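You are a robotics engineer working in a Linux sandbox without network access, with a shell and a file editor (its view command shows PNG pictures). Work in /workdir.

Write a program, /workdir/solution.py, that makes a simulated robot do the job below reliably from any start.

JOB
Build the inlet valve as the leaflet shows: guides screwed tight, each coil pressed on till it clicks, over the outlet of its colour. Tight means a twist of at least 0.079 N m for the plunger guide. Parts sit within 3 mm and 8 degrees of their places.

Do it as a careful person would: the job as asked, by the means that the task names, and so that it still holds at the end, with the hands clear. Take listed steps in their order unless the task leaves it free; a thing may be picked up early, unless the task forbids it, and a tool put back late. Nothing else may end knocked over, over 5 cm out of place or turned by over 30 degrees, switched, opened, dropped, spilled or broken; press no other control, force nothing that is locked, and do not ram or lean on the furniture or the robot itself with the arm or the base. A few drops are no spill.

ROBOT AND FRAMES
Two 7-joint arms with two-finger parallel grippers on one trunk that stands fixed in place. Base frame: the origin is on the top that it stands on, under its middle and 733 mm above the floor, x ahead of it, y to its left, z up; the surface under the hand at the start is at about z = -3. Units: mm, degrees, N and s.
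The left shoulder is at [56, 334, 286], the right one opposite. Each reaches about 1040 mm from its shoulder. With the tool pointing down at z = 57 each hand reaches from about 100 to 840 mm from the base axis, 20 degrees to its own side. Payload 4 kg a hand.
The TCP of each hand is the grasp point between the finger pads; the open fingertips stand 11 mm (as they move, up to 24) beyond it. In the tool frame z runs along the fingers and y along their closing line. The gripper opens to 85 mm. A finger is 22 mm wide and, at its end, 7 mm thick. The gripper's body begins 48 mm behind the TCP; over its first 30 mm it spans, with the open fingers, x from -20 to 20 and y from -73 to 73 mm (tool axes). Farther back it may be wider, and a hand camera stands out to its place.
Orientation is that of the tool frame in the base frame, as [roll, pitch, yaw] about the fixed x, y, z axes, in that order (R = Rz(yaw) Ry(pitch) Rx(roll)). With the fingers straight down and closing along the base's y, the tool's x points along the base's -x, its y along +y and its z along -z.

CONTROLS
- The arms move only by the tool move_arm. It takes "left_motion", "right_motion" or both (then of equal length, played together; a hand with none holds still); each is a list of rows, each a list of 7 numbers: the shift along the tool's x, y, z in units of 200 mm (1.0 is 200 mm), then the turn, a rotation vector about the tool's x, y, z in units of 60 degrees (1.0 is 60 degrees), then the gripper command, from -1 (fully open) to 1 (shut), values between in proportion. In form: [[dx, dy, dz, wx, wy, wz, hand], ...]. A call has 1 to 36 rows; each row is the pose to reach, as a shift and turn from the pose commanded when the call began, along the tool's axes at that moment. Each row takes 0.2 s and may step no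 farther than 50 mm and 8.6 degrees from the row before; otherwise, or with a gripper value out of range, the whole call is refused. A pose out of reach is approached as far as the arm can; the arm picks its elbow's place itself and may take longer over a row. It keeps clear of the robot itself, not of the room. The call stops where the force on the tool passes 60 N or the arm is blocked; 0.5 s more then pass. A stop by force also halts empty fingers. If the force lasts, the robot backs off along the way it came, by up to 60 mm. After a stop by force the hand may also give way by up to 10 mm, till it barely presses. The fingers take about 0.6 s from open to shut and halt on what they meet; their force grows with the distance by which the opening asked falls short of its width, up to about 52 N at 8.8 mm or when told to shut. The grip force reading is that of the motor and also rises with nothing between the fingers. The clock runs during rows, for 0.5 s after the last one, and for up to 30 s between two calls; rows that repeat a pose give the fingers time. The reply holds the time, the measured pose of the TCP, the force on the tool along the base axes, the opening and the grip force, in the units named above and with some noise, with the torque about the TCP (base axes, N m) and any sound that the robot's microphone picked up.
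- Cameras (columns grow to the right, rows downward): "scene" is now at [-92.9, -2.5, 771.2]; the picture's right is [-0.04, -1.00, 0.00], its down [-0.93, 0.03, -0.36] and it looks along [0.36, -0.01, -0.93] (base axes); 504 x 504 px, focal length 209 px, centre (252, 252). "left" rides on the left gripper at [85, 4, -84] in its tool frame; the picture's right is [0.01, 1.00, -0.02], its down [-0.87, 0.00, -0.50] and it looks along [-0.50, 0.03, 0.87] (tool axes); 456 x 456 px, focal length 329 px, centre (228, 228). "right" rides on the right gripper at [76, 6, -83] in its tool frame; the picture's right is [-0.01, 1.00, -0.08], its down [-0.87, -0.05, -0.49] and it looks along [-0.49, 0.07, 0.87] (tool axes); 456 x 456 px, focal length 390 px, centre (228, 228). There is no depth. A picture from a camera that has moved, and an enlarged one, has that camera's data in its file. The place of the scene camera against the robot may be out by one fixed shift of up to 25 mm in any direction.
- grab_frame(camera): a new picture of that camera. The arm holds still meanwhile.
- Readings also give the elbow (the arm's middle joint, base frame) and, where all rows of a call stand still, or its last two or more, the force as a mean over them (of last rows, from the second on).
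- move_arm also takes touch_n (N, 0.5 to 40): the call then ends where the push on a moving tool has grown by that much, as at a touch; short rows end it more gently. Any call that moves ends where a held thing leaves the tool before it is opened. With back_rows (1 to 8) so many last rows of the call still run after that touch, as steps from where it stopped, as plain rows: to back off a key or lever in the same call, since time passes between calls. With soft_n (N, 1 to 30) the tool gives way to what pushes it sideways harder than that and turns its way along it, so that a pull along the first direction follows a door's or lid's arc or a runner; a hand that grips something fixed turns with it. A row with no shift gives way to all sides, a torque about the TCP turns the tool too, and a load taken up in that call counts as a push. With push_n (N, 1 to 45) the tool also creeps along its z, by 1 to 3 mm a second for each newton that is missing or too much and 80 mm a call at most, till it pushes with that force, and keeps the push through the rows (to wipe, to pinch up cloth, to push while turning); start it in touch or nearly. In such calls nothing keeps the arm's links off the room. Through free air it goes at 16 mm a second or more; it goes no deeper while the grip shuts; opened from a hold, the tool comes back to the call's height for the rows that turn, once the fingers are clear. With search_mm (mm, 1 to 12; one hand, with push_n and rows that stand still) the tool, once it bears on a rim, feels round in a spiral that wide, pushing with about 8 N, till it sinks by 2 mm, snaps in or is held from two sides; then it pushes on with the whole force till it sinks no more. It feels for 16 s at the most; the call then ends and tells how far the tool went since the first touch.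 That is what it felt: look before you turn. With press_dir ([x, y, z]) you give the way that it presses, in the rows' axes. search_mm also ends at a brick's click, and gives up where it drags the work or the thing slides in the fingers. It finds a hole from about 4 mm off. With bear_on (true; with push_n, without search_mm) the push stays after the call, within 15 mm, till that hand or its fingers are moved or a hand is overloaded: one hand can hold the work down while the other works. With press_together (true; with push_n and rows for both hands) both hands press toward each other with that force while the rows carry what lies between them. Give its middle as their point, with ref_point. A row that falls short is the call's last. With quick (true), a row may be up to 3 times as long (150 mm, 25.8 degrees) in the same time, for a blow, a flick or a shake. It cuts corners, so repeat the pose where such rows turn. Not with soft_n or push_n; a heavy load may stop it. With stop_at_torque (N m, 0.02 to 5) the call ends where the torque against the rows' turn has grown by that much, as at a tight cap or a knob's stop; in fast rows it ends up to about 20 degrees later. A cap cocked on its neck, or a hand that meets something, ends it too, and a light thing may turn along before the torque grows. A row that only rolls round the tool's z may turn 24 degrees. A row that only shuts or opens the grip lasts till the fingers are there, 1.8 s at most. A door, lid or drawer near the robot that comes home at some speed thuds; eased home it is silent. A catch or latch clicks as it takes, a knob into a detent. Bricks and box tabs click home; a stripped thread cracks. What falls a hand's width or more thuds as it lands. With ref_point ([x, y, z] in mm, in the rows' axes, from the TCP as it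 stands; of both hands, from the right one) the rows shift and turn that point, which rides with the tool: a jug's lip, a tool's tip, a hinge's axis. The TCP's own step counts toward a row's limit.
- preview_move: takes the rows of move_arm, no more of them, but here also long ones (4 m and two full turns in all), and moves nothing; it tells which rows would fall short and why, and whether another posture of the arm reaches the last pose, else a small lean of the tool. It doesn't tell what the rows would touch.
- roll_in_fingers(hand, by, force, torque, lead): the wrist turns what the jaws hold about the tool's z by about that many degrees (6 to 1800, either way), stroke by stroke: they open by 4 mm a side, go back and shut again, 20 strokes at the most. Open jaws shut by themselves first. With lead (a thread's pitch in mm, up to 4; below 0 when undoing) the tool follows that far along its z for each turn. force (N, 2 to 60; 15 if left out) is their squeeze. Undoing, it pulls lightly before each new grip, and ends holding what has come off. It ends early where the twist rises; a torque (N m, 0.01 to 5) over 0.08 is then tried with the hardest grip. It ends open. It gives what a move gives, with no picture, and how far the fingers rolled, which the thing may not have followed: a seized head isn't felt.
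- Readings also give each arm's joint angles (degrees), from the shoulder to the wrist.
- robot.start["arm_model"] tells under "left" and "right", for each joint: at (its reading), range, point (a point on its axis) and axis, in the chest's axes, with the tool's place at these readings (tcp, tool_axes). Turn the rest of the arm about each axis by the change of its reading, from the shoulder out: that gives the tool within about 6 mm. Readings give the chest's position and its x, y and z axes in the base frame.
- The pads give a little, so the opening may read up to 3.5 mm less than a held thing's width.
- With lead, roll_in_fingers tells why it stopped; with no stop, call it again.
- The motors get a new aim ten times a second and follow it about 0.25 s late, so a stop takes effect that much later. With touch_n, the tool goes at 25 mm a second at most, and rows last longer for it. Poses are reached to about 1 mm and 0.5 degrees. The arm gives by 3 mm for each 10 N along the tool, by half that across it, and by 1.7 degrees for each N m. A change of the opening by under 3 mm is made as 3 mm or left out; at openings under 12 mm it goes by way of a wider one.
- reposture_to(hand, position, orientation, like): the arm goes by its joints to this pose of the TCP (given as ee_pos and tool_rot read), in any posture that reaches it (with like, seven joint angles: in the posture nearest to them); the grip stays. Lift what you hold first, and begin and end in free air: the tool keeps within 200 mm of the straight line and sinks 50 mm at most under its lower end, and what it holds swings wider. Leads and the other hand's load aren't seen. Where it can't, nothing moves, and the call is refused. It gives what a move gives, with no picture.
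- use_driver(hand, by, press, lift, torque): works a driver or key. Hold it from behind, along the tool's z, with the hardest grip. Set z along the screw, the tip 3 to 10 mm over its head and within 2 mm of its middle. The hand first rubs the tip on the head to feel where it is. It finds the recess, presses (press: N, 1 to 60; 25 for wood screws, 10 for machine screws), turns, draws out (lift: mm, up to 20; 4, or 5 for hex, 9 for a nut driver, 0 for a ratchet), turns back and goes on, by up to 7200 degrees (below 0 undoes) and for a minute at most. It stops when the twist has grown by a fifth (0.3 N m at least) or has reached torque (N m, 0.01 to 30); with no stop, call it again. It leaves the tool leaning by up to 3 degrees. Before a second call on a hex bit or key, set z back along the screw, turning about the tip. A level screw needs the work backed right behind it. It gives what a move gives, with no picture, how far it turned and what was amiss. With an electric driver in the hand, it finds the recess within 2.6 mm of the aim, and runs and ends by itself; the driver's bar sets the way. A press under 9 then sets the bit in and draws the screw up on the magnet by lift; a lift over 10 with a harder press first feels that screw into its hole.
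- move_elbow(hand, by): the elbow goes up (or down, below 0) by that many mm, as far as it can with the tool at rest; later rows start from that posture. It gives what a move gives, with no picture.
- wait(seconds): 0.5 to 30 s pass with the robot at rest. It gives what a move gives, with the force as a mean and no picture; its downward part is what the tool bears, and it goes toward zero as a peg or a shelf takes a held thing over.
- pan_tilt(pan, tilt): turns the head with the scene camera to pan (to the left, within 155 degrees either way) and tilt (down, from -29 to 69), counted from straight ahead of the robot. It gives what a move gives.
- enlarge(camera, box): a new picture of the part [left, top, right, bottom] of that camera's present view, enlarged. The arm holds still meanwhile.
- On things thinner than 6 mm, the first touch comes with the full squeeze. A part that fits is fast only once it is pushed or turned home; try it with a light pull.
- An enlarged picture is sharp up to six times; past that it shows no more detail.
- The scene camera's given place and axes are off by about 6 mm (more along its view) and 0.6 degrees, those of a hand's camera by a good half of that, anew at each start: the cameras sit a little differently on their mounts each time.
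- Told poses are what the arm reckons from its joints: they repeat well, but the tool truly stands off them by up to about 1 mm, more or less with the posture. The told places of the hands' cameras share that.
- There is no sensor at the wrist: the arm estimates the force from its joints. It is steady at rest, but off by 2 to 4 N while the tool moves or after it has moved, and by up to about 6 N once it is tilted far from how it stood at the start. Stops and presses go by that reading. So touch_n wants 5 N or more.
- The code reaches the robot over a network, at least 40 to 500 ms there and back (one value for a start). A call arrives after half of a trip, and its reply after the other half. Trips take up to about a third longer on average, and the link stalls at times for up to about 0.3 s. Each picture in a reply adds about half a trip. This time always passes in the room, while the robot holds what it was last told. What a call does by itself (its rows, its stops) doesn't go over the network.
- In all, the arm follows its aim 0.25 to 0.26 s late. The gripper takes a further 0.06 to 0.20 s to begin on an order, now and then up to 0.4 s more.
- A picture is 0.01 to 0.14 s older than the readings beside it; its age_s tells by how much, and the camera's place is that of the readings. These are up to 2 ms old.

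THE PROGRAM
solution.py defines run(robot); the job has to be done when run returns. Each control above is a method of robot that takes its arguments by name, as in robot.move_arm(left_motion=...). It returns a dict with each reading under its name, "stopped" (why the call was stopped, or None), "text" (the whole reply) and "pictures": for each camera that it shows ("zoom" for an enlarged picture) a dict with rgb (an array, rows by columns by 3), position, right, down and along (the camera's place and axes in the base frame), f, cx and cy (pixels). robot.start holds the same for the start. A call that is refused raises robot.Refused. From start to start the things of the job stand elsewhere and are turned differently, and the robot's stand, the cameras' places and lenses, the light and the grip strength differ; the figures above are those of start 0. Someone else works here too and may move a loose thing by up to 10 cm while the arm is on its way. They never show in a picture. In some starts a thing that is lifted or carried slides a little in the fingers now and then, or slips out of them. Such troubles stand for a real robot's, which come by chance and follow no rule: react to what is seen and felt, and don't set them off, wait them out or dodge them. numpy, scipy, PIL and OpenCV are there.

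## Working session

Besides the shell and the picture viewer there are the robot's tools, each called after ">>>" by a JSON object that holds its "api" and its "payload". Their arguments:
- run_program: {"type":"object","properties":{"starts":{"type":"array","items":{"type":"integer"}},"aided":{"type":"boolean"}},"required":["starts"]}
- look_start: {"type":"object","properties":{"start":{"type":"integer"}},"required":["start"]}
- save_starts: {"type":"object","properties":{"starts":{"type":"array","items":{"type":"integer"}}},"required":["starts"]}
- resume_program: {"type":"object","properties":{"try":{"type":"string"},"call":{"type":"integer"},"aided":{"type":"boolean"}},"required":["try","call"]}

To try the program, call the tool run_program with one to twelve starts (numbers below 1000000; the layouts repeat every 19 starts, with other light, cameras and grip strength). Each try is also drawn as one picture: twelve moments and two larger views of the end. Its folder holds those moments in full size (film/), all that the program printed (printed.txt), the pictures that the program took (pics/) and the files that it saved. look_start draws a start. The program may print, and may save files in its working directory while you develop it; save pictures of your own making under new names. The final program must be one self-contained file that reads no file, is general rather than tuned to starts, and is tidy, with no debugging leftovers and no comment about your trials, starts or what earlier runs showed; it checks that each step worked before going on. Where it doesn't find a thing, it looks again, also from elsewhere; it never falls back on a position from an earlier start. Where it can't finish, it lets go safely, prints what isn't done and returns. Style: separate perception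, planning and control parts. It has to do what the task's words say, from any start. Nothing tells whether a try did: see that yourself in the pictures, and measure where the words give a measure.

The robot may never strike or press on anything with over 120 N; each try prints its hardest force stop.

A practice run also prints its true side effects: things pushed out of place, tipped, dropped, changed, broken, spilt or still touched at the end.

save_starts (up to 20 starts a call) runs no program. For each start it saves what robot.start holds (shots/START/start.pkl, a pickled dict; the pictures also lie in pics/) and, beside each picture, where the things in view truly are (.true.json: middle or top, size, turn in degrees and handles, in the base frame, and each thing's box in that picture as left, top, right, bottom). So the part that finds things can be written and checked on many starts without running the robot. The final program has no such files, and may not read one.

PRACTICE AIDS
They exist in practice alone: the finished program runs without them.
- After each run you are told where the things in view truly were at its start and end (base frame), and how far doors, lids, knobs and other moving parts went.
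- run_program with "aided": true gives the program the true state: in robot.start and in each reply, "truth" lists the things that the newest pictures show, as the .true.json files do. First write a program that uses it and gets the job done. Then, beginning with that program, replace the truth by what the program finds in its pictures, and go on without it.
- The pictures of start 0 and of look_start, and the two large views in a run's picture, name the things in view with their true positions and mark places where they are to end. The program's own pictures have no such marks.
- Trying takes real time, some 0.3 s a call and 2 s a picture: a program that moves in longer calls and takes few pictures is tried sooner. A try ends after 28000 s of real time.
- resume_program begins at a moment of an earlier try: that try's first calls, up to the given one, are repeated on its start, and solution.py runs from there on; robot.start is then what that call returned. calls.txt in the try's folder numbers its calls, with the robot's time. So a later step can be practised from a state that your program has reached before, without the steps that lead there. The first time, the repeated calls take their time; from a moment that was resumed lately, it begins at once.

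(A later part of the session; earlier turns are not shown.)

>>> {"api": "run_program", "payload": {"starts": [0], "aided": true}}

```text
start 0: the program ran to its end; ended at 144 s after 95 calls; force stops 1, the hardest at 60 N; side effects: iv guide0 is still touched; picture: runs/011_start0/film.png
truly, at the start (base frame, mm): steel plunger middle [391.0, 269.0, 14.0], turned -92.0 degrees; valve diaphragm middle [309.0, 77.0, 4.0], turned 160.0 degrees; steel plunger middle [390.0, 224.0, 14.0], turned -92.0 degrees; valve diaphragm middle [396.0, -134.0, 4.0], turned 44.0 degrees; steel plunger middle [389.0, 179.0, 14.0], turned -92.0 degrees; inlet sieve middle [184.0, -342.0, 7.0], turned -42.0 degrees; plunger guide middle [472.0, 163.0, 9.0], turned 116.0 degrees; red valve coil middle [206.0, -181.0, 10.0], turned -19.0 degrees; plunger guide middle [471.0, 398.0, 9.0], turned 136.0 degrees; blue valve coil middle [278.0, -85.0, 10.0], turned -53.0 degrees; plunger guide middle [548.0, 244.0, 9.0], turned 128.0 degrees; green valve coil middle [508.0, -16.0, 10.0], turned -87.0 degrees; inlet valve leaflet middle [688.0, -100.0, 129.0], turned -98.0 degrees
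truly, at the end (base frame, mm): valve diaphragm middle [306.0, 3.0, 4.0], turned -71.0 degrees; steel plunger middle [391.0, 269.0, 14.0], turned -92.0 degrees; valve diaphragm middle [307.0, 76.0, 4.0], turned 160.0 degrees; steel plunger middle [385.0, 40.0, 56.0], turned -92.0 degrees; steel plunger middle [389.0, 179.0, 14.0], turned -92.0 degrees; inlet sieve middle [184.0, -342.0, 7.0], turned -42.0 degrees; plunger guide middle [384.0, 41.0, 66.0], turned 90.0 degrees; red valve coil middle [206.0, -181.0, 10.0], turned -19.0 degrees; plunger guide middle [471.0, 398.0, 9.0], turned 136.0 degrees; blue valve coil middle [278.0, -85.0, 10.0], turned -53.0 degrees; plunger guide middle [548.0, 244.0, 9.0], turned 128.0 degrees; green valve coil middle [508.0, -16.0, 10.0], turned -87.0 degrees; inlet valve leaflet middle [688.0, -100.0, 129.0], turned -98.0 degrees
4] o 6.0 gf 20.7 stop stopped in row 21 (left hand): the force on the tool changed by as much as was asked; the commanded pose now lies on the row's line, as far along as the tool got {'stops so far': '1, the hardest at 60 N', 'stopped in row 21 (left hand)': "the force on the tool changed by as much as was asked; the commanded pose now lies on the row's line, as far along as the tool got"}
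tip z 61.954373534619705
push l t 69.4 p [385.4, 40.4, 83.0] r [-179.8, -0.2, -90.0] F [-1.5, 1.3, 11.6] T [-0.07, -0.11, 0.03] o 6.0 gf 20.9 stop None {'stops so far': '1, the hardest at 60 N'}
tip z 61.85437353461971
open l t 71.5 p [385.4, 40.4, 83.0] r [-179.8, -0.2, -90.0] F [0.4, 0.2, 0.1] T [-0.06, -0.06, -0.03] o 28.0 gf 0.0 stop None {'stops so far': '1, the hardest at 60 N'}
[{'name': 'steel plunger', 'centre': [385.0, 40.0, 56.0], 'size': [6.0, 6.0, 26.0], 'yaw': -92.0, 'tilt': 0, 'foot_top_z': [43.0, 69.0]}]
grip l t 89.6 p [479.3, 150.6, 26.6] r [179.8, -0.3, -63.2] F [-1.3, -1.5, -0.5] T [0.36, -0.23, 0.03] o 27.2 gf 31.4 stop None {'stops so far': '1, the hardest at 60 N'}
[ 6.9   0.61 12.74] [-0.98 -0.    0.21]
[-0.   -0.79  0.62] [ 0.   -0.79  0.62] [ 15.04  29.81   0.06 118.95 -77.53  49.3  -41.37]
present l t 100.4 p [419.8, -4.0, 183.8] r [-179.8, 49.9, 90.2] F [1.9, 0.5, -1.5] T [-0.09, 0.05, -0.42] o 27.2 gf 31.0 stop None {'stops so far': '1, the hardest at 60 N'}
[  5.76  27.74   0.06 120.19 -71.52  55.76 140.14]
at r t 116.4 p [420.7, -48.5, 201.4] r [-179.8, -52.1, 90.0] F [-0.6, -0.5, -2.0] T [0.46, -0.47, -0.29] o 35.6 gf 0.1 stop None {'stops so far': '1, the hardest at 60 N'}
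grip r t 118.8 p [420.2, -48.6, 202.3] r [-179.6, -52.1, 89.9] F [-3.3, -0.6, -0.8] T [0.39, -0.37, -0.21] o 14.4 gf 42.0 stop None {'stops so far': '1, the hardest at 60 N'}
 l t 118.8 p [420.2, -4.2, 183.9] r [-179.9, 49.9, 90.2] F [3.3, -0.6, -1.6] T [-0.03, -0.09, -0.28] o 27.2 gf 31.1 stop None {'stops so far': '1, the hardest at 60 N'}
[-0.04 -0.66 -0.28]
touch r t 143.7 p [384.0, 42.3, 93.3] r [179.9, 0.1, 90.3] F [-0.9, 0.1, 2.1] T [0.12, -0.19, 0.2] o 14.4 gf 41.2 stop stopped in row 29 (right hand): the force on the tool changed by as much as was asked; the commanded pose now lies on the row's line, as far along as the tool got {'stops so far': '1, the hardest at 60 N', 'stopped in row 29 (right hand)': "the force on the tool changed by as much as was asked; the commanded pose now lies on the row's line, as far along as the tool got"}
tip z 72.11956854720033
```

```bash
cd /workdir; ls; ls src dev runs; ls runs/011_start0; cat runs/011_start0/printed.txt | head -120
```

```text
dev
pics
runs
shots
solution.py
src
start0
dev:
base.py
base2.py
cal0.pkl
cal0.py
cal1.pkl
gr.py
m.png
m2.png
models0.py
mont.py
ov.py
ov0.png
ov1.png
ov2.png
ov3.png
p1.py
p2.py
p3.py
p4.py
p5.py
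shape.py
t_kin.py
tools.py
vote.py
vote2.py

runs:
002_start1
003_start11
004_start11
005_start0
007_start0
008_start0
009_start0
010_start0
011_start0

src:
a_head.py
b_shapes.py
c_core.py
d_kin.py
a0.pkl
a0.png
a1.pkl
a1.png
a2.pkl
a2.png
a3.pkl
a3.png
a4.pkl
a4.png
a5.pkl
a5.png
b1.pkl
b1.png
b2.pkl
b2.png
b3.pkl
b3.png
b5.pkl
b5.png
b6.pkl
b6.png
c1.pkl
c1.png
c2.pkl
c2.png
c3.pkl
c3.png
c4.pkl
c4.png
c5.pkl
c5.png
c6.pkl
c6.png
c7.pkl
c7.png
calls.txt
film
film.png
pics
printed.txt
solution.py
[0.84 0.45 0.4 ]
[ 5.24 -0.35  4.9 ]
down l t 24.2 p [314.6, 76.7, 33.1] r [-178.8, 0.0, -89.5] F [12.2, 9.7, 36.0] T [0.18, -1.11, 0.05] o 30.4 gf 10.7 stop None {}
grip l t 25.3 p [313.3, 76.5, 34.7] r [-179.3, 0.0, -89.9] F [0.8, -0.9, 0.3] T [0.25, 0.07, -0.11] o 8.8 gf 0.1 stop stopped in row 1 (left hand): the force on the tool passed its limit at 60 N (the readings are from after the stop); the commanded pose is now the measured one {'stops so far': '1, the hardest at 60 N', 'stopped in row 1 (left hand)': 'the force on the tool passed its limit at 60 N (the readings are from after the stop); the commanded pose is now the measured one'}
up l t 26.8 p [312.8, 77.2, 124.7] r [-179.1, -0.3, -90.0] F [-2.3, -0.8, -1.4] T [0.14, -0.29, -0.04] o 8.8 gf 0.1 stop None {'stops so far': '1, the hardest at 60 N'}
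[-0.14  0.34  1.  ]
touch l t 36.4 p [384.6, 40.7, 72.0] r [179.6, 0.0, -89.9] F [-1.3, -1.0, 2.6] T [0.22, -0.28, 0.11] o 8.8 gf 0.0 stop None {'stops so far': '1, the hardest at 60 N'}
tip z 50.802173954139796
push l t 38.8 p [384.9, 40.8, 72.0] r [179.8, 0.0, -89.9] F [-3.1, 1.7, 14.7] T [0.31, -0.26, 0.09] o 8.8 gf 0.2 stop None {'stops so far': '1, the hardest at 60 N'}
tip z 50.802173954139796
open l t 41.1 p [384.8, 40.9, 72.1] r [179.6, 0.1, -89.9] F [-0.9, -1.8, -0.6] T [0.24, -0.27, 0.01] o 27.6 gf 0.0 stop None {'stops so far': '1, the hardest at 60 N'}
[0.12 0.19 0.05]
[0.22 0.09 0.15]
grip l t 53.5 p [390.0, 223.8, 41.3] r [-180.0, 0.0, -90.0] F [-0.6, -0.9, -1.1] T [0.23, -0.14, 0.02] o 6.0 gf 20.7 stop None {'stops so far': '1, the hardest at 60 N'}
up l t 55.9 p [389.4, 224.0, 131.0] r [-179.9, -0.1, -90.0] F [-1.4, -1.2, -2.0] T [0.25, -0.29, -0.14] o 6.0 gf 21.2 stop None {'stops so far': '1, the hardest at 60 N'}
[-0.14  0.14 -0.05]
touch l t 67.0 p [385.0, 40.8, 83.1] r [180.0, 0.0, -89.9] F [-0.5, 0.1, 0.5] T [-0.03, -0.16, 0.04] o 6.0 gf 20.7 stop stopped in row 21 (left hand): the force on the tool changed by as much as was asked; the commanded pose now lies on the row's line, as far along as the tool got {'stops so far': '1, the hardest at 60 N', 'stopped in row 21 (left hand)': "the force on the tool changed by as much as was asked; the commanded pose now lies on the row's line, as far along as the tool got"}
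tip z 61.954373534619705
push l t 69.4 p [385.4, 40.4, 83.0] r [-179.8, -0.2, -90.0] F [-1.5, 1.3, 11.6] T [-0.07, -0.11, 0.03] o 6.0 gf 20.9 stop None {'stops so far': '1, the hardest at 60 N'}
tip z 61.85437353461971
open l t 71.5 p [385.4, 40.4, 83.0] r [-179.8, -0.2, -90.0] F [0.4, 0.2, 0.1] T [-0.06, -0.06, -0.03] o 28.0 gf 0.0 stop None {'stops so far': '1, the hardest at 60 N'}
[{'name': 'steel plunger', 'centre': [385.0, 40.0, 56.0], 'size': [6.0, 6.0, 26.0], 'yaw': -92.0, 'tilt': 0, 'foot_top_z': [43.0, 69.0]}]
grip l t 89.6 p [479.3, 150.6, 26.6] r [179.8, -0.3, -63.2] F [-1.3, -1.5, -0.5] T [0.36, -0.23, 0.03] o 27.2 gf 31.4 stop None {'stops so far': '1, the hardest at 60 N'}
[ 6.9   0.61 12.74] [-0.98 -0.    0.21]
[-0.   -0.79  0.62] [ 0.   -0.79  0.62] [ 15.04  29.81   0.06 118.95 -77.53  49.3  -41.37]
present l t 100.4 p [419.8, -4.0, 183.8] r [-179.8, 49.9, 90.2] F [1.9, 0.5, -1.5] T [-0.09, 0.05, -0.42] o 27.2 gf 31.0 stop None {'stops so far': '1, the hardest at 60 N'}
[  5.76  27.74   0.06 120.19 -71.52  55.76 140.14]
at r t 116.4 p [420.7, -48.5, 201.4] r [-179.8, -52.1, 90.0] F [-0.6, -0.5, -2.0] T [0.46, -0.47, -0.29] o 35.6 gf 0.1 stop None {'stops so far': '1, the hardest at 60 N'}
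grip r t 118.8 p [420.2, -48.6, 202.3] r [-179.6, -52.1, 89.9] F [-3.3, -0.6, -0.8] T [0.39, -0.37, -0.21] o 14.4 gf 42.0 stop None {'stops so far': '1, the hardest at 60 N'}
 l t 118.8 p [420.2, -4.2, 183.9] r [-179.9, 49.9, 90.2] F [3.3, -0.6, -1.6] T [-0.03, -0.09, -0.28] o 27.2 gf 31.1 stop None {'stops so far': '1, the hardest at 60 N'}
[-0.04 -0.66 -0.28]
touch r t 143.7 p [384.0, 42.3, 93.3] r [179.9, 0.1, 90.3] F [-0.9, 0.1, 2.1] T [0.12, -0.19, 0.2] o 14.4 gf 41.2 stop stopped in row 29 (right hand): the force on the tool changed by as much as was asked; the commanded pose now lies on the row's line, as far along as the tool got {'stops so far': '1, the hardest at 60 N', 'stopped in row 29 (right hand)': "the force on the tool changed by as much as was asked; the commanded pose now lies on the row's line, as far along as the tool got"}
tip z 72.11956854720033
```

```bash
cd /workdir; cat src/a_head.py src/b_shapes.py src/c_core.py src/d_kin.py
```

```text
"""Builds the inlet valve: diaphragms, plungers, guides, coils and the sieve, in the leaflet's order.

Parts of the program: geometry, models, perception, planning, control and the job itself.
Lengths are in mm, angles in degrees, and poses in the robot's base frame unless noted.
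"""
from dataclasses import dataclass, field

import cv2
import numpy as np
from scipy import ndimage
from scipy.spatial.transform import Rotation

# ======================================================================== geometry

X, Y, Z = np.eye(3)
DOWN = np.diag([-1.0, 1.0, -1.0])
SIDES = ("left", "right")


def unit(v):
    v = np.asarray(v, float)
    return v / np.maximum(np.linalg.norm(v, axis=-1, keepdims=True), 1e-9)


def norm(v):
    return np.linalg.norm(v, axis=-1)


def wrap(angle):
    return (angle + 180.0) % 360.0 - 180.0


def turn(axis, angle):
    """Rotation matrices about a unit axis, one for each angle."""
    a = np.radians(angle)[..., None, None]
    k = np.cross(np.eye(3), axis)
    return np.eye(3) + np.sin(a) * k + (1.0 - np.cos(a)) * (k @ k)


def from_rotvec(vector):
    return Rotation.from_rotvec(vector, degrees=True).as_matrix()


def to_rotvec(matrix):
    return Rotation.from_matrix(matrix).as_rotvec(degrees=True)


def angle_between(a, b):
    return np.degrees(np.arccos(np.clip(np.sum(unit(a) * unit(b), axis=-1), -1.0, 1.0)))


def swing(a, b):
    """The shortest rotation that takes direction a to direction b."""
    axis = np.cross(a, b)
    if norm(axis) < 1e-6:
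        axis = np.cross(a, Y if abs(a[1]) < 0.9 else X)
    return turn(unit(axis), angle_between(a, b))


@dataclass
class Pose:
    p: np.ndarray
    R: np.ndarray = field(default_factory=lambda: np.eye(3))

    @staticmethod
    def flat(x, y, z, yaw):
        return Pose(np.array([x, y, z], float), turn(Z, yaw))

    @property
    def axis(self):
        return self.R[:, 2]

    @property
    def yaw(self):
        return float(np.degrees(np.arctan2(self.R[1, 0], self.R[0, 0])))

    def __matmul__(self, other):
        return Pose(self.p + self.R @ other.p, self.R @ other.R)

    def inverse(self):
        return Pose(-self.R.T @ self.p, self.R.T)

    def to_world(self, points):
        return np.asarray(points, float) @ self.R.T + self.p

    def to_local(self, points):
        return (np.asarray(points, float) - self.p) @ self.R

    def shifted(self, by):
        return Pose(self.p + by, self.R)

    def advanced(self, distance):
        return Pose(self.p + distance * self.axis, self.R)

    def nudged(self, shift, rotvec):
        """Shifted and turned along its own axes."""
        return self @ Pose(np.asarray(shift, float), from_rotvec(rotvec))


# ======================================================================== models


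class Lathe:
    """A solid of revolution about a vertical axis, given by its (radius, height) outline.

    `rims` lists the outline's corners that show as edges (all of them if left out).
    """
    CELL, BORDER = 0.1, 3.0

    def __init__(self, outline, at=(0.0, 0.0), rims=None):
        self.outline = np.array(outline, float)
        self.at = np.array([*at, 0.0])
        self.rims = [c for i, c in enumerate(self.outline) if c[0] > 0 and (rims is None or i in rims)]
        self.radius = self.outline[:, 0].max()
        self.bottom, self.top = self.outline[:, 1].min(), self.outline[:, 1].max()
        self.origin = np.array([0.0, self.bottom - self.BORDER])
        cells = np.rint((self.outline - self.origin) / self.CELL).astype(np.int32)
        section = np.zeros(cells.max(axis=0)[::-1] + 2, np.uint8)
        cv2.fillPoly(section, [cells], 1)
        self.section = ndimage.binary_erosion(np.pad(section, ((0, 0), (2, 0)), "edge"), iterations=2)[:, 2:]

    def contains(self, points):
        d = points - self.at
        cells = np.stack([d[..., 2] - self.origin[1], np.hypot(d[..., 0], d[..., 1])]) / self.CELL + 0.5
        rows, cols = (np.clip(c, 0, n - 1).astype(int) for c, n in zip(cells, self.section.shape))
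        return self.section[rows, cols]

    def distance(self, points):
        """Signed distance to the cylinder that encloses the solid."""
        d = points - self.at
        return _corner_distance(np.stack([np.hypot(d[..., 0], d[..., 1]) - self.radius,
                                          np.maximum(d[..., 2] - self.top, self.bottom - d[..., 2])], -1))

    def edges(self, eye, spacing):
        for r, z in self.rims:
            a = np.linspace(0, 2 * np.pi, max(12, int(2 * np.pi * r / spacing)), endpoint=False)
            out = np.column_stack([np.cos(a), np.sin(a), 0 * a])
            yield self.at + r * out + z * Z, np.cross(Z, out)
        off = (eye - self.at)[:2]
        for (r, z0), (r1, z1) in zip(self.outline, self.outline[1:]):
            if r == r1 and 0 < r < norm(off) and z1 - z0 > 2.0:
                for sign in (-1, 1):
                    a = np.arctan2(off[1], off[0]) + sign * np.arccos(r / norm(off))
                    foot = self.at + r * np.array([np.cos(a), np.sin(a), 0.0])
                    yield _segment(foot + z0 * Z, foot + z1 * Z, spacing)


class Box:
    """A block between two corners; it has edges unless it is `plain`."""

    def __init__(self, low, high, plain=False):
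        self.low, self.high = np.minimum(low, high).astype(float), np.maximum(low, high).astype(float)
        self.plain = plain

    def contains(self, points):
        return np.all((points > self.low + 0.15) & (points < self.high - 0.15), axis=-1)

    def distance(self, points):
        return _corner_distance(np.maximum(self.low - points, points - self.high))

    def edges(self, eye, spacing):
        for i in range(0 if self.plain else 3):
            for a in (0, 1):
                for b in (0, 1):
                    ends = [np.where(np.roll([c, a, b], i), self.high, self.low) for c in (0, 1)]
                    if norm(ends[1] - ends[0]) > 2.0:
                        yield _segment(*ends, spacing)


class Stroke:
    """A drawn line without any bulk."""

    def __init__(self, *corners):
        self.corners = np.array(corners, float)

    def contains(self, points):
        return np.zeros(points.shape[:-1], bool)

    def distance(self, points):
        return np.full(points.shape[:-1], np.inf)

    def edges(self, eye, spacing):
        for a, b in zip(self.corners, self.corners[1:]):
            yield _segment(a, b, spacing)


def _corner_distance(beyond):
    return norm(np.maximum(beyond, 0.0)) + np.minimum(beyond.max(axis=-1), 0.0)


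def _segment(a, b, spacing):
    n = max(2, int(norm(b - a) / spacing))
    return a + np.outer((np.arange(n) + 0.5) / n, b - a), np.tile(unit(b - a), (n, 1))


class Model:
    """A rigid thing made of simple shapes."""
    SIGHT = np.r_[0.5:8:0.75, 8:70:1.5]

    def __init__(self, *shapes):
        self.shapes = shapes

    def distance(self, points):
        return np.min([s.distance(points) for s in self.shapes], axis=0)

    def hides(self, points, eye):
        """Which of these points (model frame) the model hides from the eye."""
        line = points[:, None] + self.SIGHT[:, None] * unit(eye - points)[:, None]
        return np.any([s.contains(line).any(axis=1) for s in self.shapes], axis=0)

    def edges(self, eye, spacing):
        """Points on the edges that show from the eye (model frame), and the edges' directions there."""
        points, tangents = (np.vstack(a) for a in zip(*(e for s in self.shapes for e in s.edges(eye, spacing))))
        shown = ~self.hides(points, eye)
        return points[shown], tangents[shown]


# ======================================================================== perception


class View:
    """A picture with the place of its camera."""

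    def __init__(self, picture, error=None):
        axes = np.array([picture["right"], picture["down"], picture["along"]], float).T
        self.told = Pose(np.array(picture["position"], float), Rotation.from_matrix(axes).as_matrix())
        self.camera = self.told if error is None else self.told @ error
        self.f, self.centre = picture["f"], np.array([picture["cx"], picture["cy"]]) - 0.5
        self.rgb = np.asarray(picture["rgb"], np.float32)
        self.size = np.array(self.rgb.shape[1::-1])
        self.cover = []
        light = np.log(cv2.GaussianBlur(self.rgb, (0, 0), 0.7) + 0.25 * self.rgb.mean() + 1.0)
        self.tones = (light @ np.array([[0.33, 0.33, 0.33], [1.0, -1.0, 0.0], [0.4, 0.4, -0.8]]).T).astype(np.float32)
        self._fields = {}

    def project(self, points, camera=None):
        local = (camera or self.camera).to_local(points)
        return self.centre + self.f * local[..., :2] / np.maximum(local[..., 2:], 1.0)

    def on_plane(self, pixels, z):
        """Where the lines of sight through these pixels meet the level plane at height z."""
        xy = (np.asarray(pixels, float) - self.centre) / self.f
        rays = np.concatenate([xy, np.ones(xy.shape[:-1] + (1,))], -1) @ self.camera.R.T
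        return self.camera.p + rays * (z - self.camera.p[2]) / np.minimum(rays[..., 2:], -1e-3)

    def pixels_per_mm(self, point):
        return self.f / max(self.camera.to_local(point)[2], 1.0)

    def holds(self, pixels, border=2.0):
        return np.all((pixels > border) & (pixels < self.size - 1 - border), axis=-1)

    def outline(self, model, pose, spacing):
        """The model's visible edge points (model frame), their pixels, and the edges' normals in the picture."""
        points, tangents = model.edges(pose.to_local(self.camera.p), spacing)
        shown = np.ones(len(points), bool)
        for other, at in self.cover:
            shown &= ~other.hides(at.to_local(pose.to_world(points)), at.to_local(self.camera.p))
        points, tangents = points[shown], tangents[shown]
        pixels = self.project(pose.to_world(points))
        along = unit(self.project(pose.to_world(points + 0.1 * tangents)) - pixels)
        return points, pixels, along[:, ::-1] * [1, -1]

    def edge_field(self, shrink):
        """Edge directions as doubled-angle vectors (length near 1 at a clear edge), in a shrunken picture."""
        if shrink not in self._fields:
            tones = self.tones if shrink == 1 else cv2.resize(self.tones, None, fx=1 / shrink, fy=1 / shrink,
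                                                              interpolation=cv2.INTER_AREA)
            gx, gy = (cv2.Sobel(tones, -1, *d, scale=0.125) for d in ((1, 0), (0, 1)))
            xx, xy, yy = ((a * b).sum(axis=2) for a, b in ((gx, gx), (gx, gy), (gy, gy)))
            floor = max(0.015 ** 2, 4.0 * float(np.median(xx + yy)))
            doubled = np.dstack([xx - yy, 2 * xy]) / (xx + yy + floor)[..., None]
            self._fields[shrink] = cv2.GaussianBlur(doubled, (0, 0), 0.6)
        return self._fields[shrink]

    def nearest_edges(self, pixels, normals, reach):
        """For each point the step along its normal (pixels) to the best edge within reach, and its clearness."""
        pitch = max(0.5, reach / 12.0)
        steps = np.arange(-np.ceil(reach / pitch) - 2, np.ceil(reach / pitch) + 3) * pitch
        line = pixels[:, None] + steps[:, None] * normals[:, None]
        aside = (normals[:, ::-1] * [1, -1])[:, None]
        profile = sum(cv2.remap(self.tones, (line + k * aside).astype(np.float32), None, cv2.INTER_CUBIC,
                                borderMode=cv2.BORDER_REPLICATE) for k in (-1.5, 0.0, 1.5)) / 3.0
        slope = norm(profile[:, 2:] - profile[:, :-2]) / (2 * pitch)
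        before, middle, after = slope[:, :-2], slope[:, 1:-1], slope[:, 2:]
        merit = np.where((middle >= before) & (middle > after), middle, 0.0) * np.exp(-(steps[2:-2] / reach) ** 2)
        best = np.arange(len(pixels)), merit.argmax(axis=1)
        bend = np.minimum(before[best] - 2 * middle[best] + after[best], -1e-9)
        offset = steps[2:-2][best[1]] + pitch * np.clip(0.5 * (before[best] - after[best]) / bend, -0.5, 0.5)
        clearness = np.where(merit[best] > 0, middle[best] ** 2 / (middle[best] ** 2 + 0.02 ** 2), 0.0)
        return offset, clearness * self.holds(pixels)


def fit_edges(model, views, place, x, reaches=(1.0, 0.5, 0.3), spacing=0.8, spread=None):
    """Least-squares fit of a model's edges to the pictures.

    place(x, view) gives the model's pose and the camera's for parameters x; spread is how far they are
    expected to stray from their first values. Returns x and the share of the edges that were found.
    """
    x = np.array(x, float)
    first, stiffness = x.copy(), np.diag((0.3 / np.broadcast_to(100.0 if spread is None else spread, x.shape)) ** 2)
    share = 0.0
    for reach in reaches:
        found = []
        for view in views:
            pose, view.camera = place(x, view)
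            points, pixels, normals = view.outline(model, pose, spacing)
            inside = view.holds(pixels)
            if inside.sum() >= 8:
                points, pixels, normals = points[inside], pixels[inside], normals[inside]
                scale = view.pixels_per_mm(pose.p)
                offset, clear = view.nearest_edges(pixels, normals, max(reach * scale, 1.5))
                found.append((view, points, pixels + offset[:, None] * normals, normals / scale, clear, scale))
        if not found:
            return x, 0.0

        def misses(values):
            placed = [place(values, f[0]) for f in found]
            return np.concatenate([np.sum((view.project(pose.to_world(points), camera) - goal) * normals, axis=1)
                                   for (view, points, goal, normals, *_), (pose, camera) in zip(found, placed)])

        clearness = np.concatenate([f[4] for f in found])
        grain = np.concatenate([np.full(len(f[4]), max(0.25 * reach, 0.4 / f[5])) for f in found])
        miss = misses(x)
        J = np.column_stack([(misses(x + 0.01 * e) - miss) / 0.01 for e in np.eye(len(x))])
        step = np.zeros(len(x))
        for widen in (4.0, 2.0, 1.5, 1.0, 1.0):
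            weight = clearness / (1.0 + ((miss + J @ step) / (widen * grain)) ** 2) ** 2
            step = -np.linalg.solve(J.T @ (weight[:, None] * J) + stiffness, J.T @ (weight * miss) + stiffness @ (x - first))
        x += step
        share = float(np.mean(clearness * (np.abs(miss + J @ step) < 2.0 * grain)))
    return x, share


class Kinematics:
    """One arm as a chain of seven joints. Works on many postures at a time."""

    def __init__(self, start, side):
        model = start["arm_model"][side]
        chest = Pose(np.array(start["chest position"], float), np.array(start["chest axes"], float).T)
        self.low, self.high = np.array(model["range"], float).T
        self.at = np.array(model["at"], float)
        self.points = chest.to_world(model["point"])
        self.axes = unit(np.array(model["axis"]) @ chest.R.T)
        self.rest = Pose(chest.to_world(model["tcp"]), Rotation.from_matrix(
            chest.R @ np.array(model["tool_axes"], float).T).as_matrix())
        points, axes, tcp, tool = (a[0] for a in self.forward(np.zeros((1, 7))))
        self.base = points[0] * [1, 1, 0]
        self.shoulder = np.array([*points[0, :2], points[1, 2]])
        self.upper, self.fore = points[3, 2] - points[1, 2], points[5, 2] - points[3, 2]
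        self.hand = tcp[2] - points[5, 2]
        self.signs = np.sign([axes[i, 1 if i % 2 else 2] for i in range(7)])
        self.upright_tool = tool

    def forward(self, q):
        """Joint points, joint axes, TCP and tool axes for postures q (n by 7)."""
        R, t = np.tile(np.eye(3), (len(q), 1, 1)), np.zeros((len(q), 3))
        points, axes = [], []
        for i in range(7):
            points.append(R @ self.points[i] + t)
            axes.append(R @ self.axes[i])
            R = R @ turn(self.axes[i], q[:, i] - self.at[i])
            t = points[-1] - R @ self.points[i]
        return np.stack(points, 1), np.stack(axes, 1), R @ self.rest.p + t, R @ self.rest.R

    def tool(self, q):
        _, _, p, R = self.forward(np.asarray(q, float)[None])
        return Pose(p[0], R[0])

    def follow(self, q, p, R, steps=4):
        """The postures nearest to q that put the tool at (p, R), and whether each does."""
        q = np.array(q, float)
        for step in range(steps + 1):
            points, axes, tcp, tool = self.forward(q)
            miss = np.hstack([(p - tcp) / 300.0, np.radians(to_rotvec(R @ tool.transpose(0, 2, 1)))])
            if step == steps:
                return q, norm(miss) < 0.003
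            J = np.concatenate([np.cross(axes, tcp[:, None] - points) / 300.0, axes], 2)
            dq = J @ np.linalg.solve(J.transpose(0, 2, 1) @ J + 1e-4 * np.eye(6), miss[..., None])
            q += np.clip(np.degrees(dq[..., 0]), -20.0, 20.0)

    def solve(self, p, R, swivel, flip):
        """Postures for tool poses (p, R), with the elbow swivelled from its highest place."""
        reach = p - self.hand * R[:, :, 2] - self.shoulder
        length, along = norm(reach)[:, None], unit(reach)
        foot = np.minimum((self.upper ** 2 - self.fore ** 2 + length ** 2) / (2 * length), self.upper - 1.0)
        up = unit(Z - along * along[:, 2:])
        a = np.radians(swivel)[:, None]
        elbow = foot * along + np.sqrt(self.upper ** 2 - foot ** 2) * (np.cos(a) * up + np.sin(a) * np.cross(along, up))
        upper, fore = unit(elbow), unit(reach - elbow)
        hinge = unit(np.cross(upper, fore))
        frames = [np.stack([np.cross(hinge, link), hinge, link], 2) for link in (upper, fore)]
        wrist = frames[1].transpose(0, 2, 1) @ R @ self.upright_tool.T
        leans_back = np.sum(upper[:, :2] * along[:, :2], axis=1) < 0
        angles = np.column_stack([self._zyz(frames[0], leans_back), angle_between(upper, fore), self._zyz(wrist, flip)])
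        q, reached = self.follow(wrap(angles * self.signs), p, R)
        return wrap(q), reached

    @staticmethod
    def _zyz(M, flip):
        s = np.where(flip, -1.0, 1.0)
        return np.degrees(np.column_stack([np.arctan2(s * M[:, 1, 2], s * M[:, 0, 2]),
                                           s * np.arccos(np.clip(M[:, 2, 2], -1, 1)),
                                           np.arctan2(s * M[:, 2, 1], -s * M[:, 2, 0])]))

    def margin(self, q):
        """Degrees left to the nearest joint limit."""
        return np.minimum(q - self.low, self.high - q).min(axis=-1)
```

```bash
cd /workdir; cat dev/base2.py dev/p5.py dev/tools.py dev/mont.py dev/models0.py
```

```text
import pickle
np.set_printoptions(suppress=True,precision=2,linewidth=200)
def proj(pic,p):
    d=np.array(p)-pic['position']; z=d@pic['along']; return pic['cx']+pic['f']*(d@pic['right'])/z, pic['cy']+pic['f']*(d@pic['down'])/z, z
class DArm:
    def __init__(s,robot,side):
        s.r=robot; s.side=side; s.last=robot.start; s.K=Kinematics(robot.start,side); s.g=-1.
        pic=robot.start['pictures'][side]; s.f=pic['f']
        s.mount=s.pose().inverse()@Pose(pic['position'],np.array([pic['right'],pic['down'],pic['along']]).T)
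    def get(s,k): return s.last[s.side+'_'+k]
    def pose(s): return Pose(np.array(s.get('ee_pos'),float),Rotation.from_euler('xyz',s.get('tool_rot'),degrees=True).as_matrix())
    def q(s): return np.array(s.get('joint angles'))
    def show(s,tag=''):
        l=s.last
        print(tag,s.side[0],'t',l['time_s'],'p',s.get('ee_pos'),'r',s.get('tool_rot'),'F',s.get('wrist_force'),'T',s.get('ft_torque'),'o',s.get('opening'),'gf',s.get('grip_force'),'stop',l['stopped'], {k:v for k,v in l.items() if not k.startswith(('left_','right_','chest','head')) and 'allow a turn' not in k and k not in('text','pictures','time_s','stopped','truth','arm_model')})
    def line(s,T=None,op=None,step=40,astep=8,hold=0,**kw):
        P=s.pose(); T=P if T is None else T
        if op is not None: s.g=float(np.clip(1-2*op/85,-1,1))
        d=P.to_local(T.p); w=to_rotvec(P.R.T@T.R)
        n=min(36-hold,max(1,int(np.ceil(max(norm(d)/step,norm(w)/astep)))))
        rows=[[*(d*k/n/200),*(w*k/n/60),s.g] for k in range(1,n+1)]; rows+=[rows[-1]]*hold
        s.last=s.r.move_arm(**{s.side+'_motion':[[float(x) for x in r] for r in rows]},**kw); return s.last
    def rel(s,d,**kw): return s.line(s.pose().shifted(d),**kw)
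    def settle(s,T,n=3):
        for i in range(n):
            s.line(T); e=s.pose().p-T.p
            if norm(e)<0.2: break
        return e
    def ik(s,T,sw=0):
        sws=np.array([0,15,-15,30,-30,45,-45]*2)+sw; n=len(sws)
        q,ok=s.K.solve(np.tile(T.p,(n,1)),np.tile(T.R,(n,1,1)),sws,np.arange(n)>=7)
        g=np.nonzero(ok&(s.K.margin(q)>3))[0]
        return q[g[0]] if len(g) else None
    def rep(s,q):
        T=s.K.tool(q)
        s.last=s.r.reposture_to(hand=s.side,position=T.p.tolist(),orientation=Rotation.from_matrix(T.R).as_euler('xyz',degrees=True).tolist(),like=[float(x) for x in q])
    def go(s,T,zs=170,sw=0):
        H=Pose(np.array([*T.p[:2],max(zs,T.p[2])]),T.R); q=s.ik(H,sw)
        if q is None or s.ik(T,sw) is None: print('no ik'); return False
        if s.pose().p[2]<zs-10: s.rel([0,0,zs-s.pose().p[2]])
        t=s.last['time_s']; q0=s.q(); s.rep(q)
        if VERB: print('rep dq',abs(q-q0).max().round(),'t',round(s.last['time_s']-t,1),'qerr',(s.q()-q).round(1),'perr',s.pose().p-H.p)
        s.line(T); return True
    def park(s):
        y=1 if s.side=='left' else -1
        if s.pose().p[2]<320: s.rel([0,0,330-s.pose().p[2]])
        s.rep(s.ik(Pose(np.array([80,y*660,350.]),turn(Z,-90*y)@DOWN)))
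    def look_pose(s,t,R,dist): return Pose(np.array(t)-R@(s.mount.p+s.mount.axis*dist),R)
    def snap(s,name,t,half):
        C=s.pose()@s.mount
        pic=dict(position=C.p,right=C.R[:,0],down=C.R[:,1],along=C.R[:,2],f=s.f,cx=228,cy=228)
        u,v,z=proj(pic,t); h=int(min(228,half*pic['f']/z)); u=int(np.clip(u,h,456-h)); v=int(np.clip(v,h,456-h))
        r=s.r.enlarge(camera=s.side,box=[u-h,v-h,u+h,v+h]); p=r['pictures']['zoom']
        p.update(tcp=s.pose().p,R=s.pose().R,q=s.q(),side=s.side,opening=s.get('opening'),truth=r.get('truth'))
        cv2.imwrite(name+'.png',p['rgb'][...,::-1]); pickle.dump(p,open(name+'.pkl','wb')); return r
    def shot(s,name,t,yaw,tilt,dist,half):
        if s.go(s.look_pose(t,turn(Z,yaw)@turn(Y,tilt)@DOWN,dist)): return s.snap(name,t,half)
        print('skipped',name)
VERB=False
def tip(o): return np.sqrt(57.5**2-(o/2-5.5)**2)-33
def run(robot):
    L=DArm(robot,'left'); R=DArm(robot,'right'); T0=-3.3
    V=Pose.flat(382.58,-11.27,T0,-1.59)
    def side(n,t,h=45): R.last=L.last; R.snap(n,t,h)
    R.go(R.look_pose(V.to_world([0,20,60]),turn(Z,120)@turn(Y,-45)@DOWN,330))
    Rd=turn(Z,90)@DOWN
    def at(xy,ztip,o,Rr=Rd): return Pose(np.array([xy[0],xy[1],ztip+tip(o)]),Rr)
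    S=V.to_world([0,52.45,0])
    # diaphragm
    D=(309.36,77.05)
    L.line(op=28); L.go(at(D,40,12)); print(L.settle(at(D,20,12))); print(L.settle(at(D,T0+7,12))); L.show('down')
    L.line(op=8,hold=4); L.show('grip'); L.snap('a0',L.pose().advanced(24).p,22)
    L.rel([0,0,90]); L.show('up'); L.snap('a1',L.pose().advanced(24).p,22)
    L.go(at(S,T0+70,12),zs=130); print(L.settle(at(S,T0+66,12))); L.snap('a2',S+[0,0,58],28); side('a3',S+[0,0,60])
    L.line(at(S,T0+50,12),step=1,touch_n=6); L.show('touch'); print('tip z',L.pose().p[2]-tip(12)-T0)
    L.line(hold=8,push_n=15); L.show('push'); print('tip z',L.pose().p[2]-tip(12)-T0); side('a4',S+[0,0,60])
    L.line(op=28,hold=3); L.show('open'); L.rel([0,0,30]); L.snap('a5',S+[0,0,55],22)
    # plunger
    P=(389.78,223.81)
    L.go(at(P,50,6)); print(L.settle(at(P,35,6))); print(L.settle(at(P,T0+20,6)))
    L.line(op=2,hold=4); L.show('grip'); L.rel([0,0,20],step=5); L.rel([0,0,70]); L.show('up'); L.snap('b1',L.pose().advanced(26).p,22)
    L.go(at(S,T0+85,6),zs=130); print(L.settle(at(S,T0+81,6))); L.snap('b2',S+[0,0,70],28); side('b3',S+[0,0,60])
    L.line(at(S,T0+60,6),step=1,touch_n=6); L.show('touch'); print('tip z',L.pose().p[2]-tip(6)-T0)
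    L.line(hold=8,push_n=12); L.show('push'); print('tip z',L.pose().p[2]-tip(6)-T0)
    L.line(op=28,hold=3); L.show('open'); L.rel([0,0,30]); L.snap('b5',S+[0,0,65],22); side('b6',S+[0,0,60])
    print([t for t in L.last.get('truth',[]) if t['centre'][2]>30 and 'leaf' not in t['name']])
    R.park()
    # guide: left takes the nut, right takes the tube
    a=np.array([-0.44,0.87,-0.21]); a=unit(a); G0=np.array([481.86,144.09,13.9]); N=G0+7*a
    Rg=turn(Z,116.8)@DOWN
    L.line(op=45); L.go(at(N,50,28,Rg)); L.settle(at(N,T0+6,28,Rg)); L.line(op=20,hold=4); L.show('grip')
    A=L.pose(); Gt=A.inverse()@Pose(G0,swing(Z,a)); print(Gt.p,Gt.axis)
    L.rel([0,0,100]); L.snap('c1',L.pose().to_world(Gt.p+20*Gt.axis),35)
    for yaw in (-90,):
        ax=turn(Z,yaw)@turn(Y,52)@Z
        Rl=turn(Z,yaw)@turn(Y,-50)@DOWN
        Gp=np.array([420,-10,170.]); H=Pose(Gp-Rl@Gt.p,Rl); print(Rl@Gt.axis,ax,L.ik(H))
    L.go(H,zs=200); G=L.pose()@Gt; L.show('present')
    Rr=swing(-Z,-G.axis)@turn(Z,-90)@DOWN
    B=Pose(G.p+G.axis*(26+tip(14)),Rr); print(R.ik(B))
    R.line(op=35); R.go(B.advanced(-70),zs=230); R.settle(B.advanced(-35)); R.snap('c2',G.p+G.axis*28,35)
    R.settle(B); R.show('at'); R.snap('c3',G.p+G.axis*28,35); L.last=R.last; L.snap('c4',G.p+G.axis*28,40)
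    R.line(op=6,hold=4); R.show('grip'); L.last=R.last; L.show()
    L.line(op=45,hold=3); L.line(L.pose().advanced(-60)); L.park(); R.last=L.last
    R.snap('c5',R.pose().advanced(30).p,30)
    Rd=turn(Z,-90)@DOWN
    R.go(at(S,T0+115,14,Rd),zs=170); R.snap('c6',S+[0,0,85],40)
    print(R.settle(at(S,T0+110,14,Rd)))
    R.line(at(S,T0+60,14,Rd),step=1.5,touch_n=6); R.show('touch'); print('tip z',R.pose().p[2]-tip(14)-T0)
    R.snap('c7',S+[0,0,65],40)
import pickle,time,glob,os,sys,json
np.set_printoptions(suppress=True,precision=2,linewidth=200)
def load(n,err=None):
    p=pickle.load(open(n if n.endswith('.pkl') else n+'.pkl','rb')); v=View(p,err); v.pic=p; v.side=p.get('side'); v.name=n; return v
def draw(view,items,k=2,gamma=0.7):
    im=cv2.resize((255*(view.rgb/255)**gamma).astype(np.uint8),None,fx=k,fy=k,interpolation=cv2.INTER_CUBIC)[...,::-1].copy()
    for m,pose in items:
        _,px,_=view.outline(m,pose,max(0.8,3/view.pixels_per_mm(pose.p)))
        for u,v in (px+.5)*k-.5:
            if abs(u)<5000 and abs(v)<5000: cv2.circle(im,(int(round(u*8)),int(round(v*8))),6,(0,255,0),-1,cv2.LINE_AA,3)
    return im
def sheet(ims,cols,out='dev/m.png'):
    h=max(i.shape[0] for i in ims); w=max(i.shape[1] for i in ims)
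    ims=[cv2.copyMakeBorder(i,0,h-i.shape[0],0,w-i.shape[1],0) for i in ims]
    while len(ims)%cols: ims.append(ims[0]*0)
    cv2.imwrite(out,np.vstack([np.hstack(ims[i:i+cols]) for i in range(0,len(ims),cols)]))
import sys,cv2,numpy as np
out,cols,sz=sys.argv[1],int(sys.argv[2]),int(sys.argv[3])
ims=[]
for f in sys.argv[4:]:
    im=cv2.imread(f); k=sz/max(im.shape[:2]); im=cv2.resize(im,None,fx=k,fy=k,interpolation=cv2.INTER_AREA if k<1 else cv2.INTER_CUBIC)
    c=np.zeros((sz,sz,3),np.uint8); c[:im.shape[0],:im.shape[1]]=im[:sz,:sz]
    cv2.putText(c,'/'.join(f.split('/')[-2:])[-34:-4],(3,12),0,0.4,(0,255,255),1); ims.append(c)
while len(ims)%cols: ims.append(ims[0]*0)
cv2.imwrite(out,np.vstack([np.hstack(ims[i:i+cols]) for i in range(0,len(ims),cols)]))
SEAT=[(0,39.5),(13.95,39.5),(13.95,42.3),(11.25,42.3),(11.15,51.0),(9.6,51.3),(8.6,50.2),(8.6,46.3),(1.85,46.3),(0,46.3)]
INLET=[(0,14),(13.2,14),(13.2,57.5),(11.7,57.7),(10.6,56.0),(10.6,44),(0,44)]
VALVE=Model(*[Lathe(SEAT,(0,y),rims=(4,5,6,8)) for y in (-52.45,0,52.45)],Lathe(INLET,(58.1,0),rims=(2,3,4)),
   Box((-60.7,-106.4,0),(80.8,106.4,13.3)),Box((-17.2,-72.3,14),(17.2,72.3,39.3)),Box((17,-13.3,14),(50,13.3,35)))
DIA=Model(Lathe([(0,0),(8.25,0),(8.25,3.2),(5.9,3.2),(5.9,13.5),(5.4,14),(4.35,14),(3.4,13),(3.4,6),(0,6)],rims=(1,2,3,4,6,7)))
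PLU=Model(Lathe([(0,0),(2.1,0),(3.1,1.3),(3.1,24.7),(2.1,26),(0,26)]))
COIL=Model(Lathe([(7.55,0),(14.6,0),(15.7,1.3),(15.7,24.8),(14.5,26),(7.9,26),(7.55,25.5)],rims=(2,3,4,6)),Box((15,-8.3,9),(21.6,8.3,22)),Box((15.6,4.2,22),(21.2,5,30)),Box((15.6,-4.2,22),(21.2,-5,30)))
GUIDE=Model(Lathe([(12,0),(13.6,0),(13.6,17.5),(6.9,17.5),(6.9,44.3),(5.5,46),(0,46),(0,43),(4,43),(4,18),(6.5,12),(12,12)],rims=(0,1,2,3,4,5)))
SIEVE=Model(Lathe([(0,0),(9.3,0),(9.3,11),(12,11),(12,20),(8.2,20),(8.2,11),(0,11)],rims=(1,3,4,5)))
RACK=Model(Box((-13.3,-58.6,0),(13.3,58.6,11.3)),Box((-13.3,-70.9,0),(13.3,70.9,3.6)))
```

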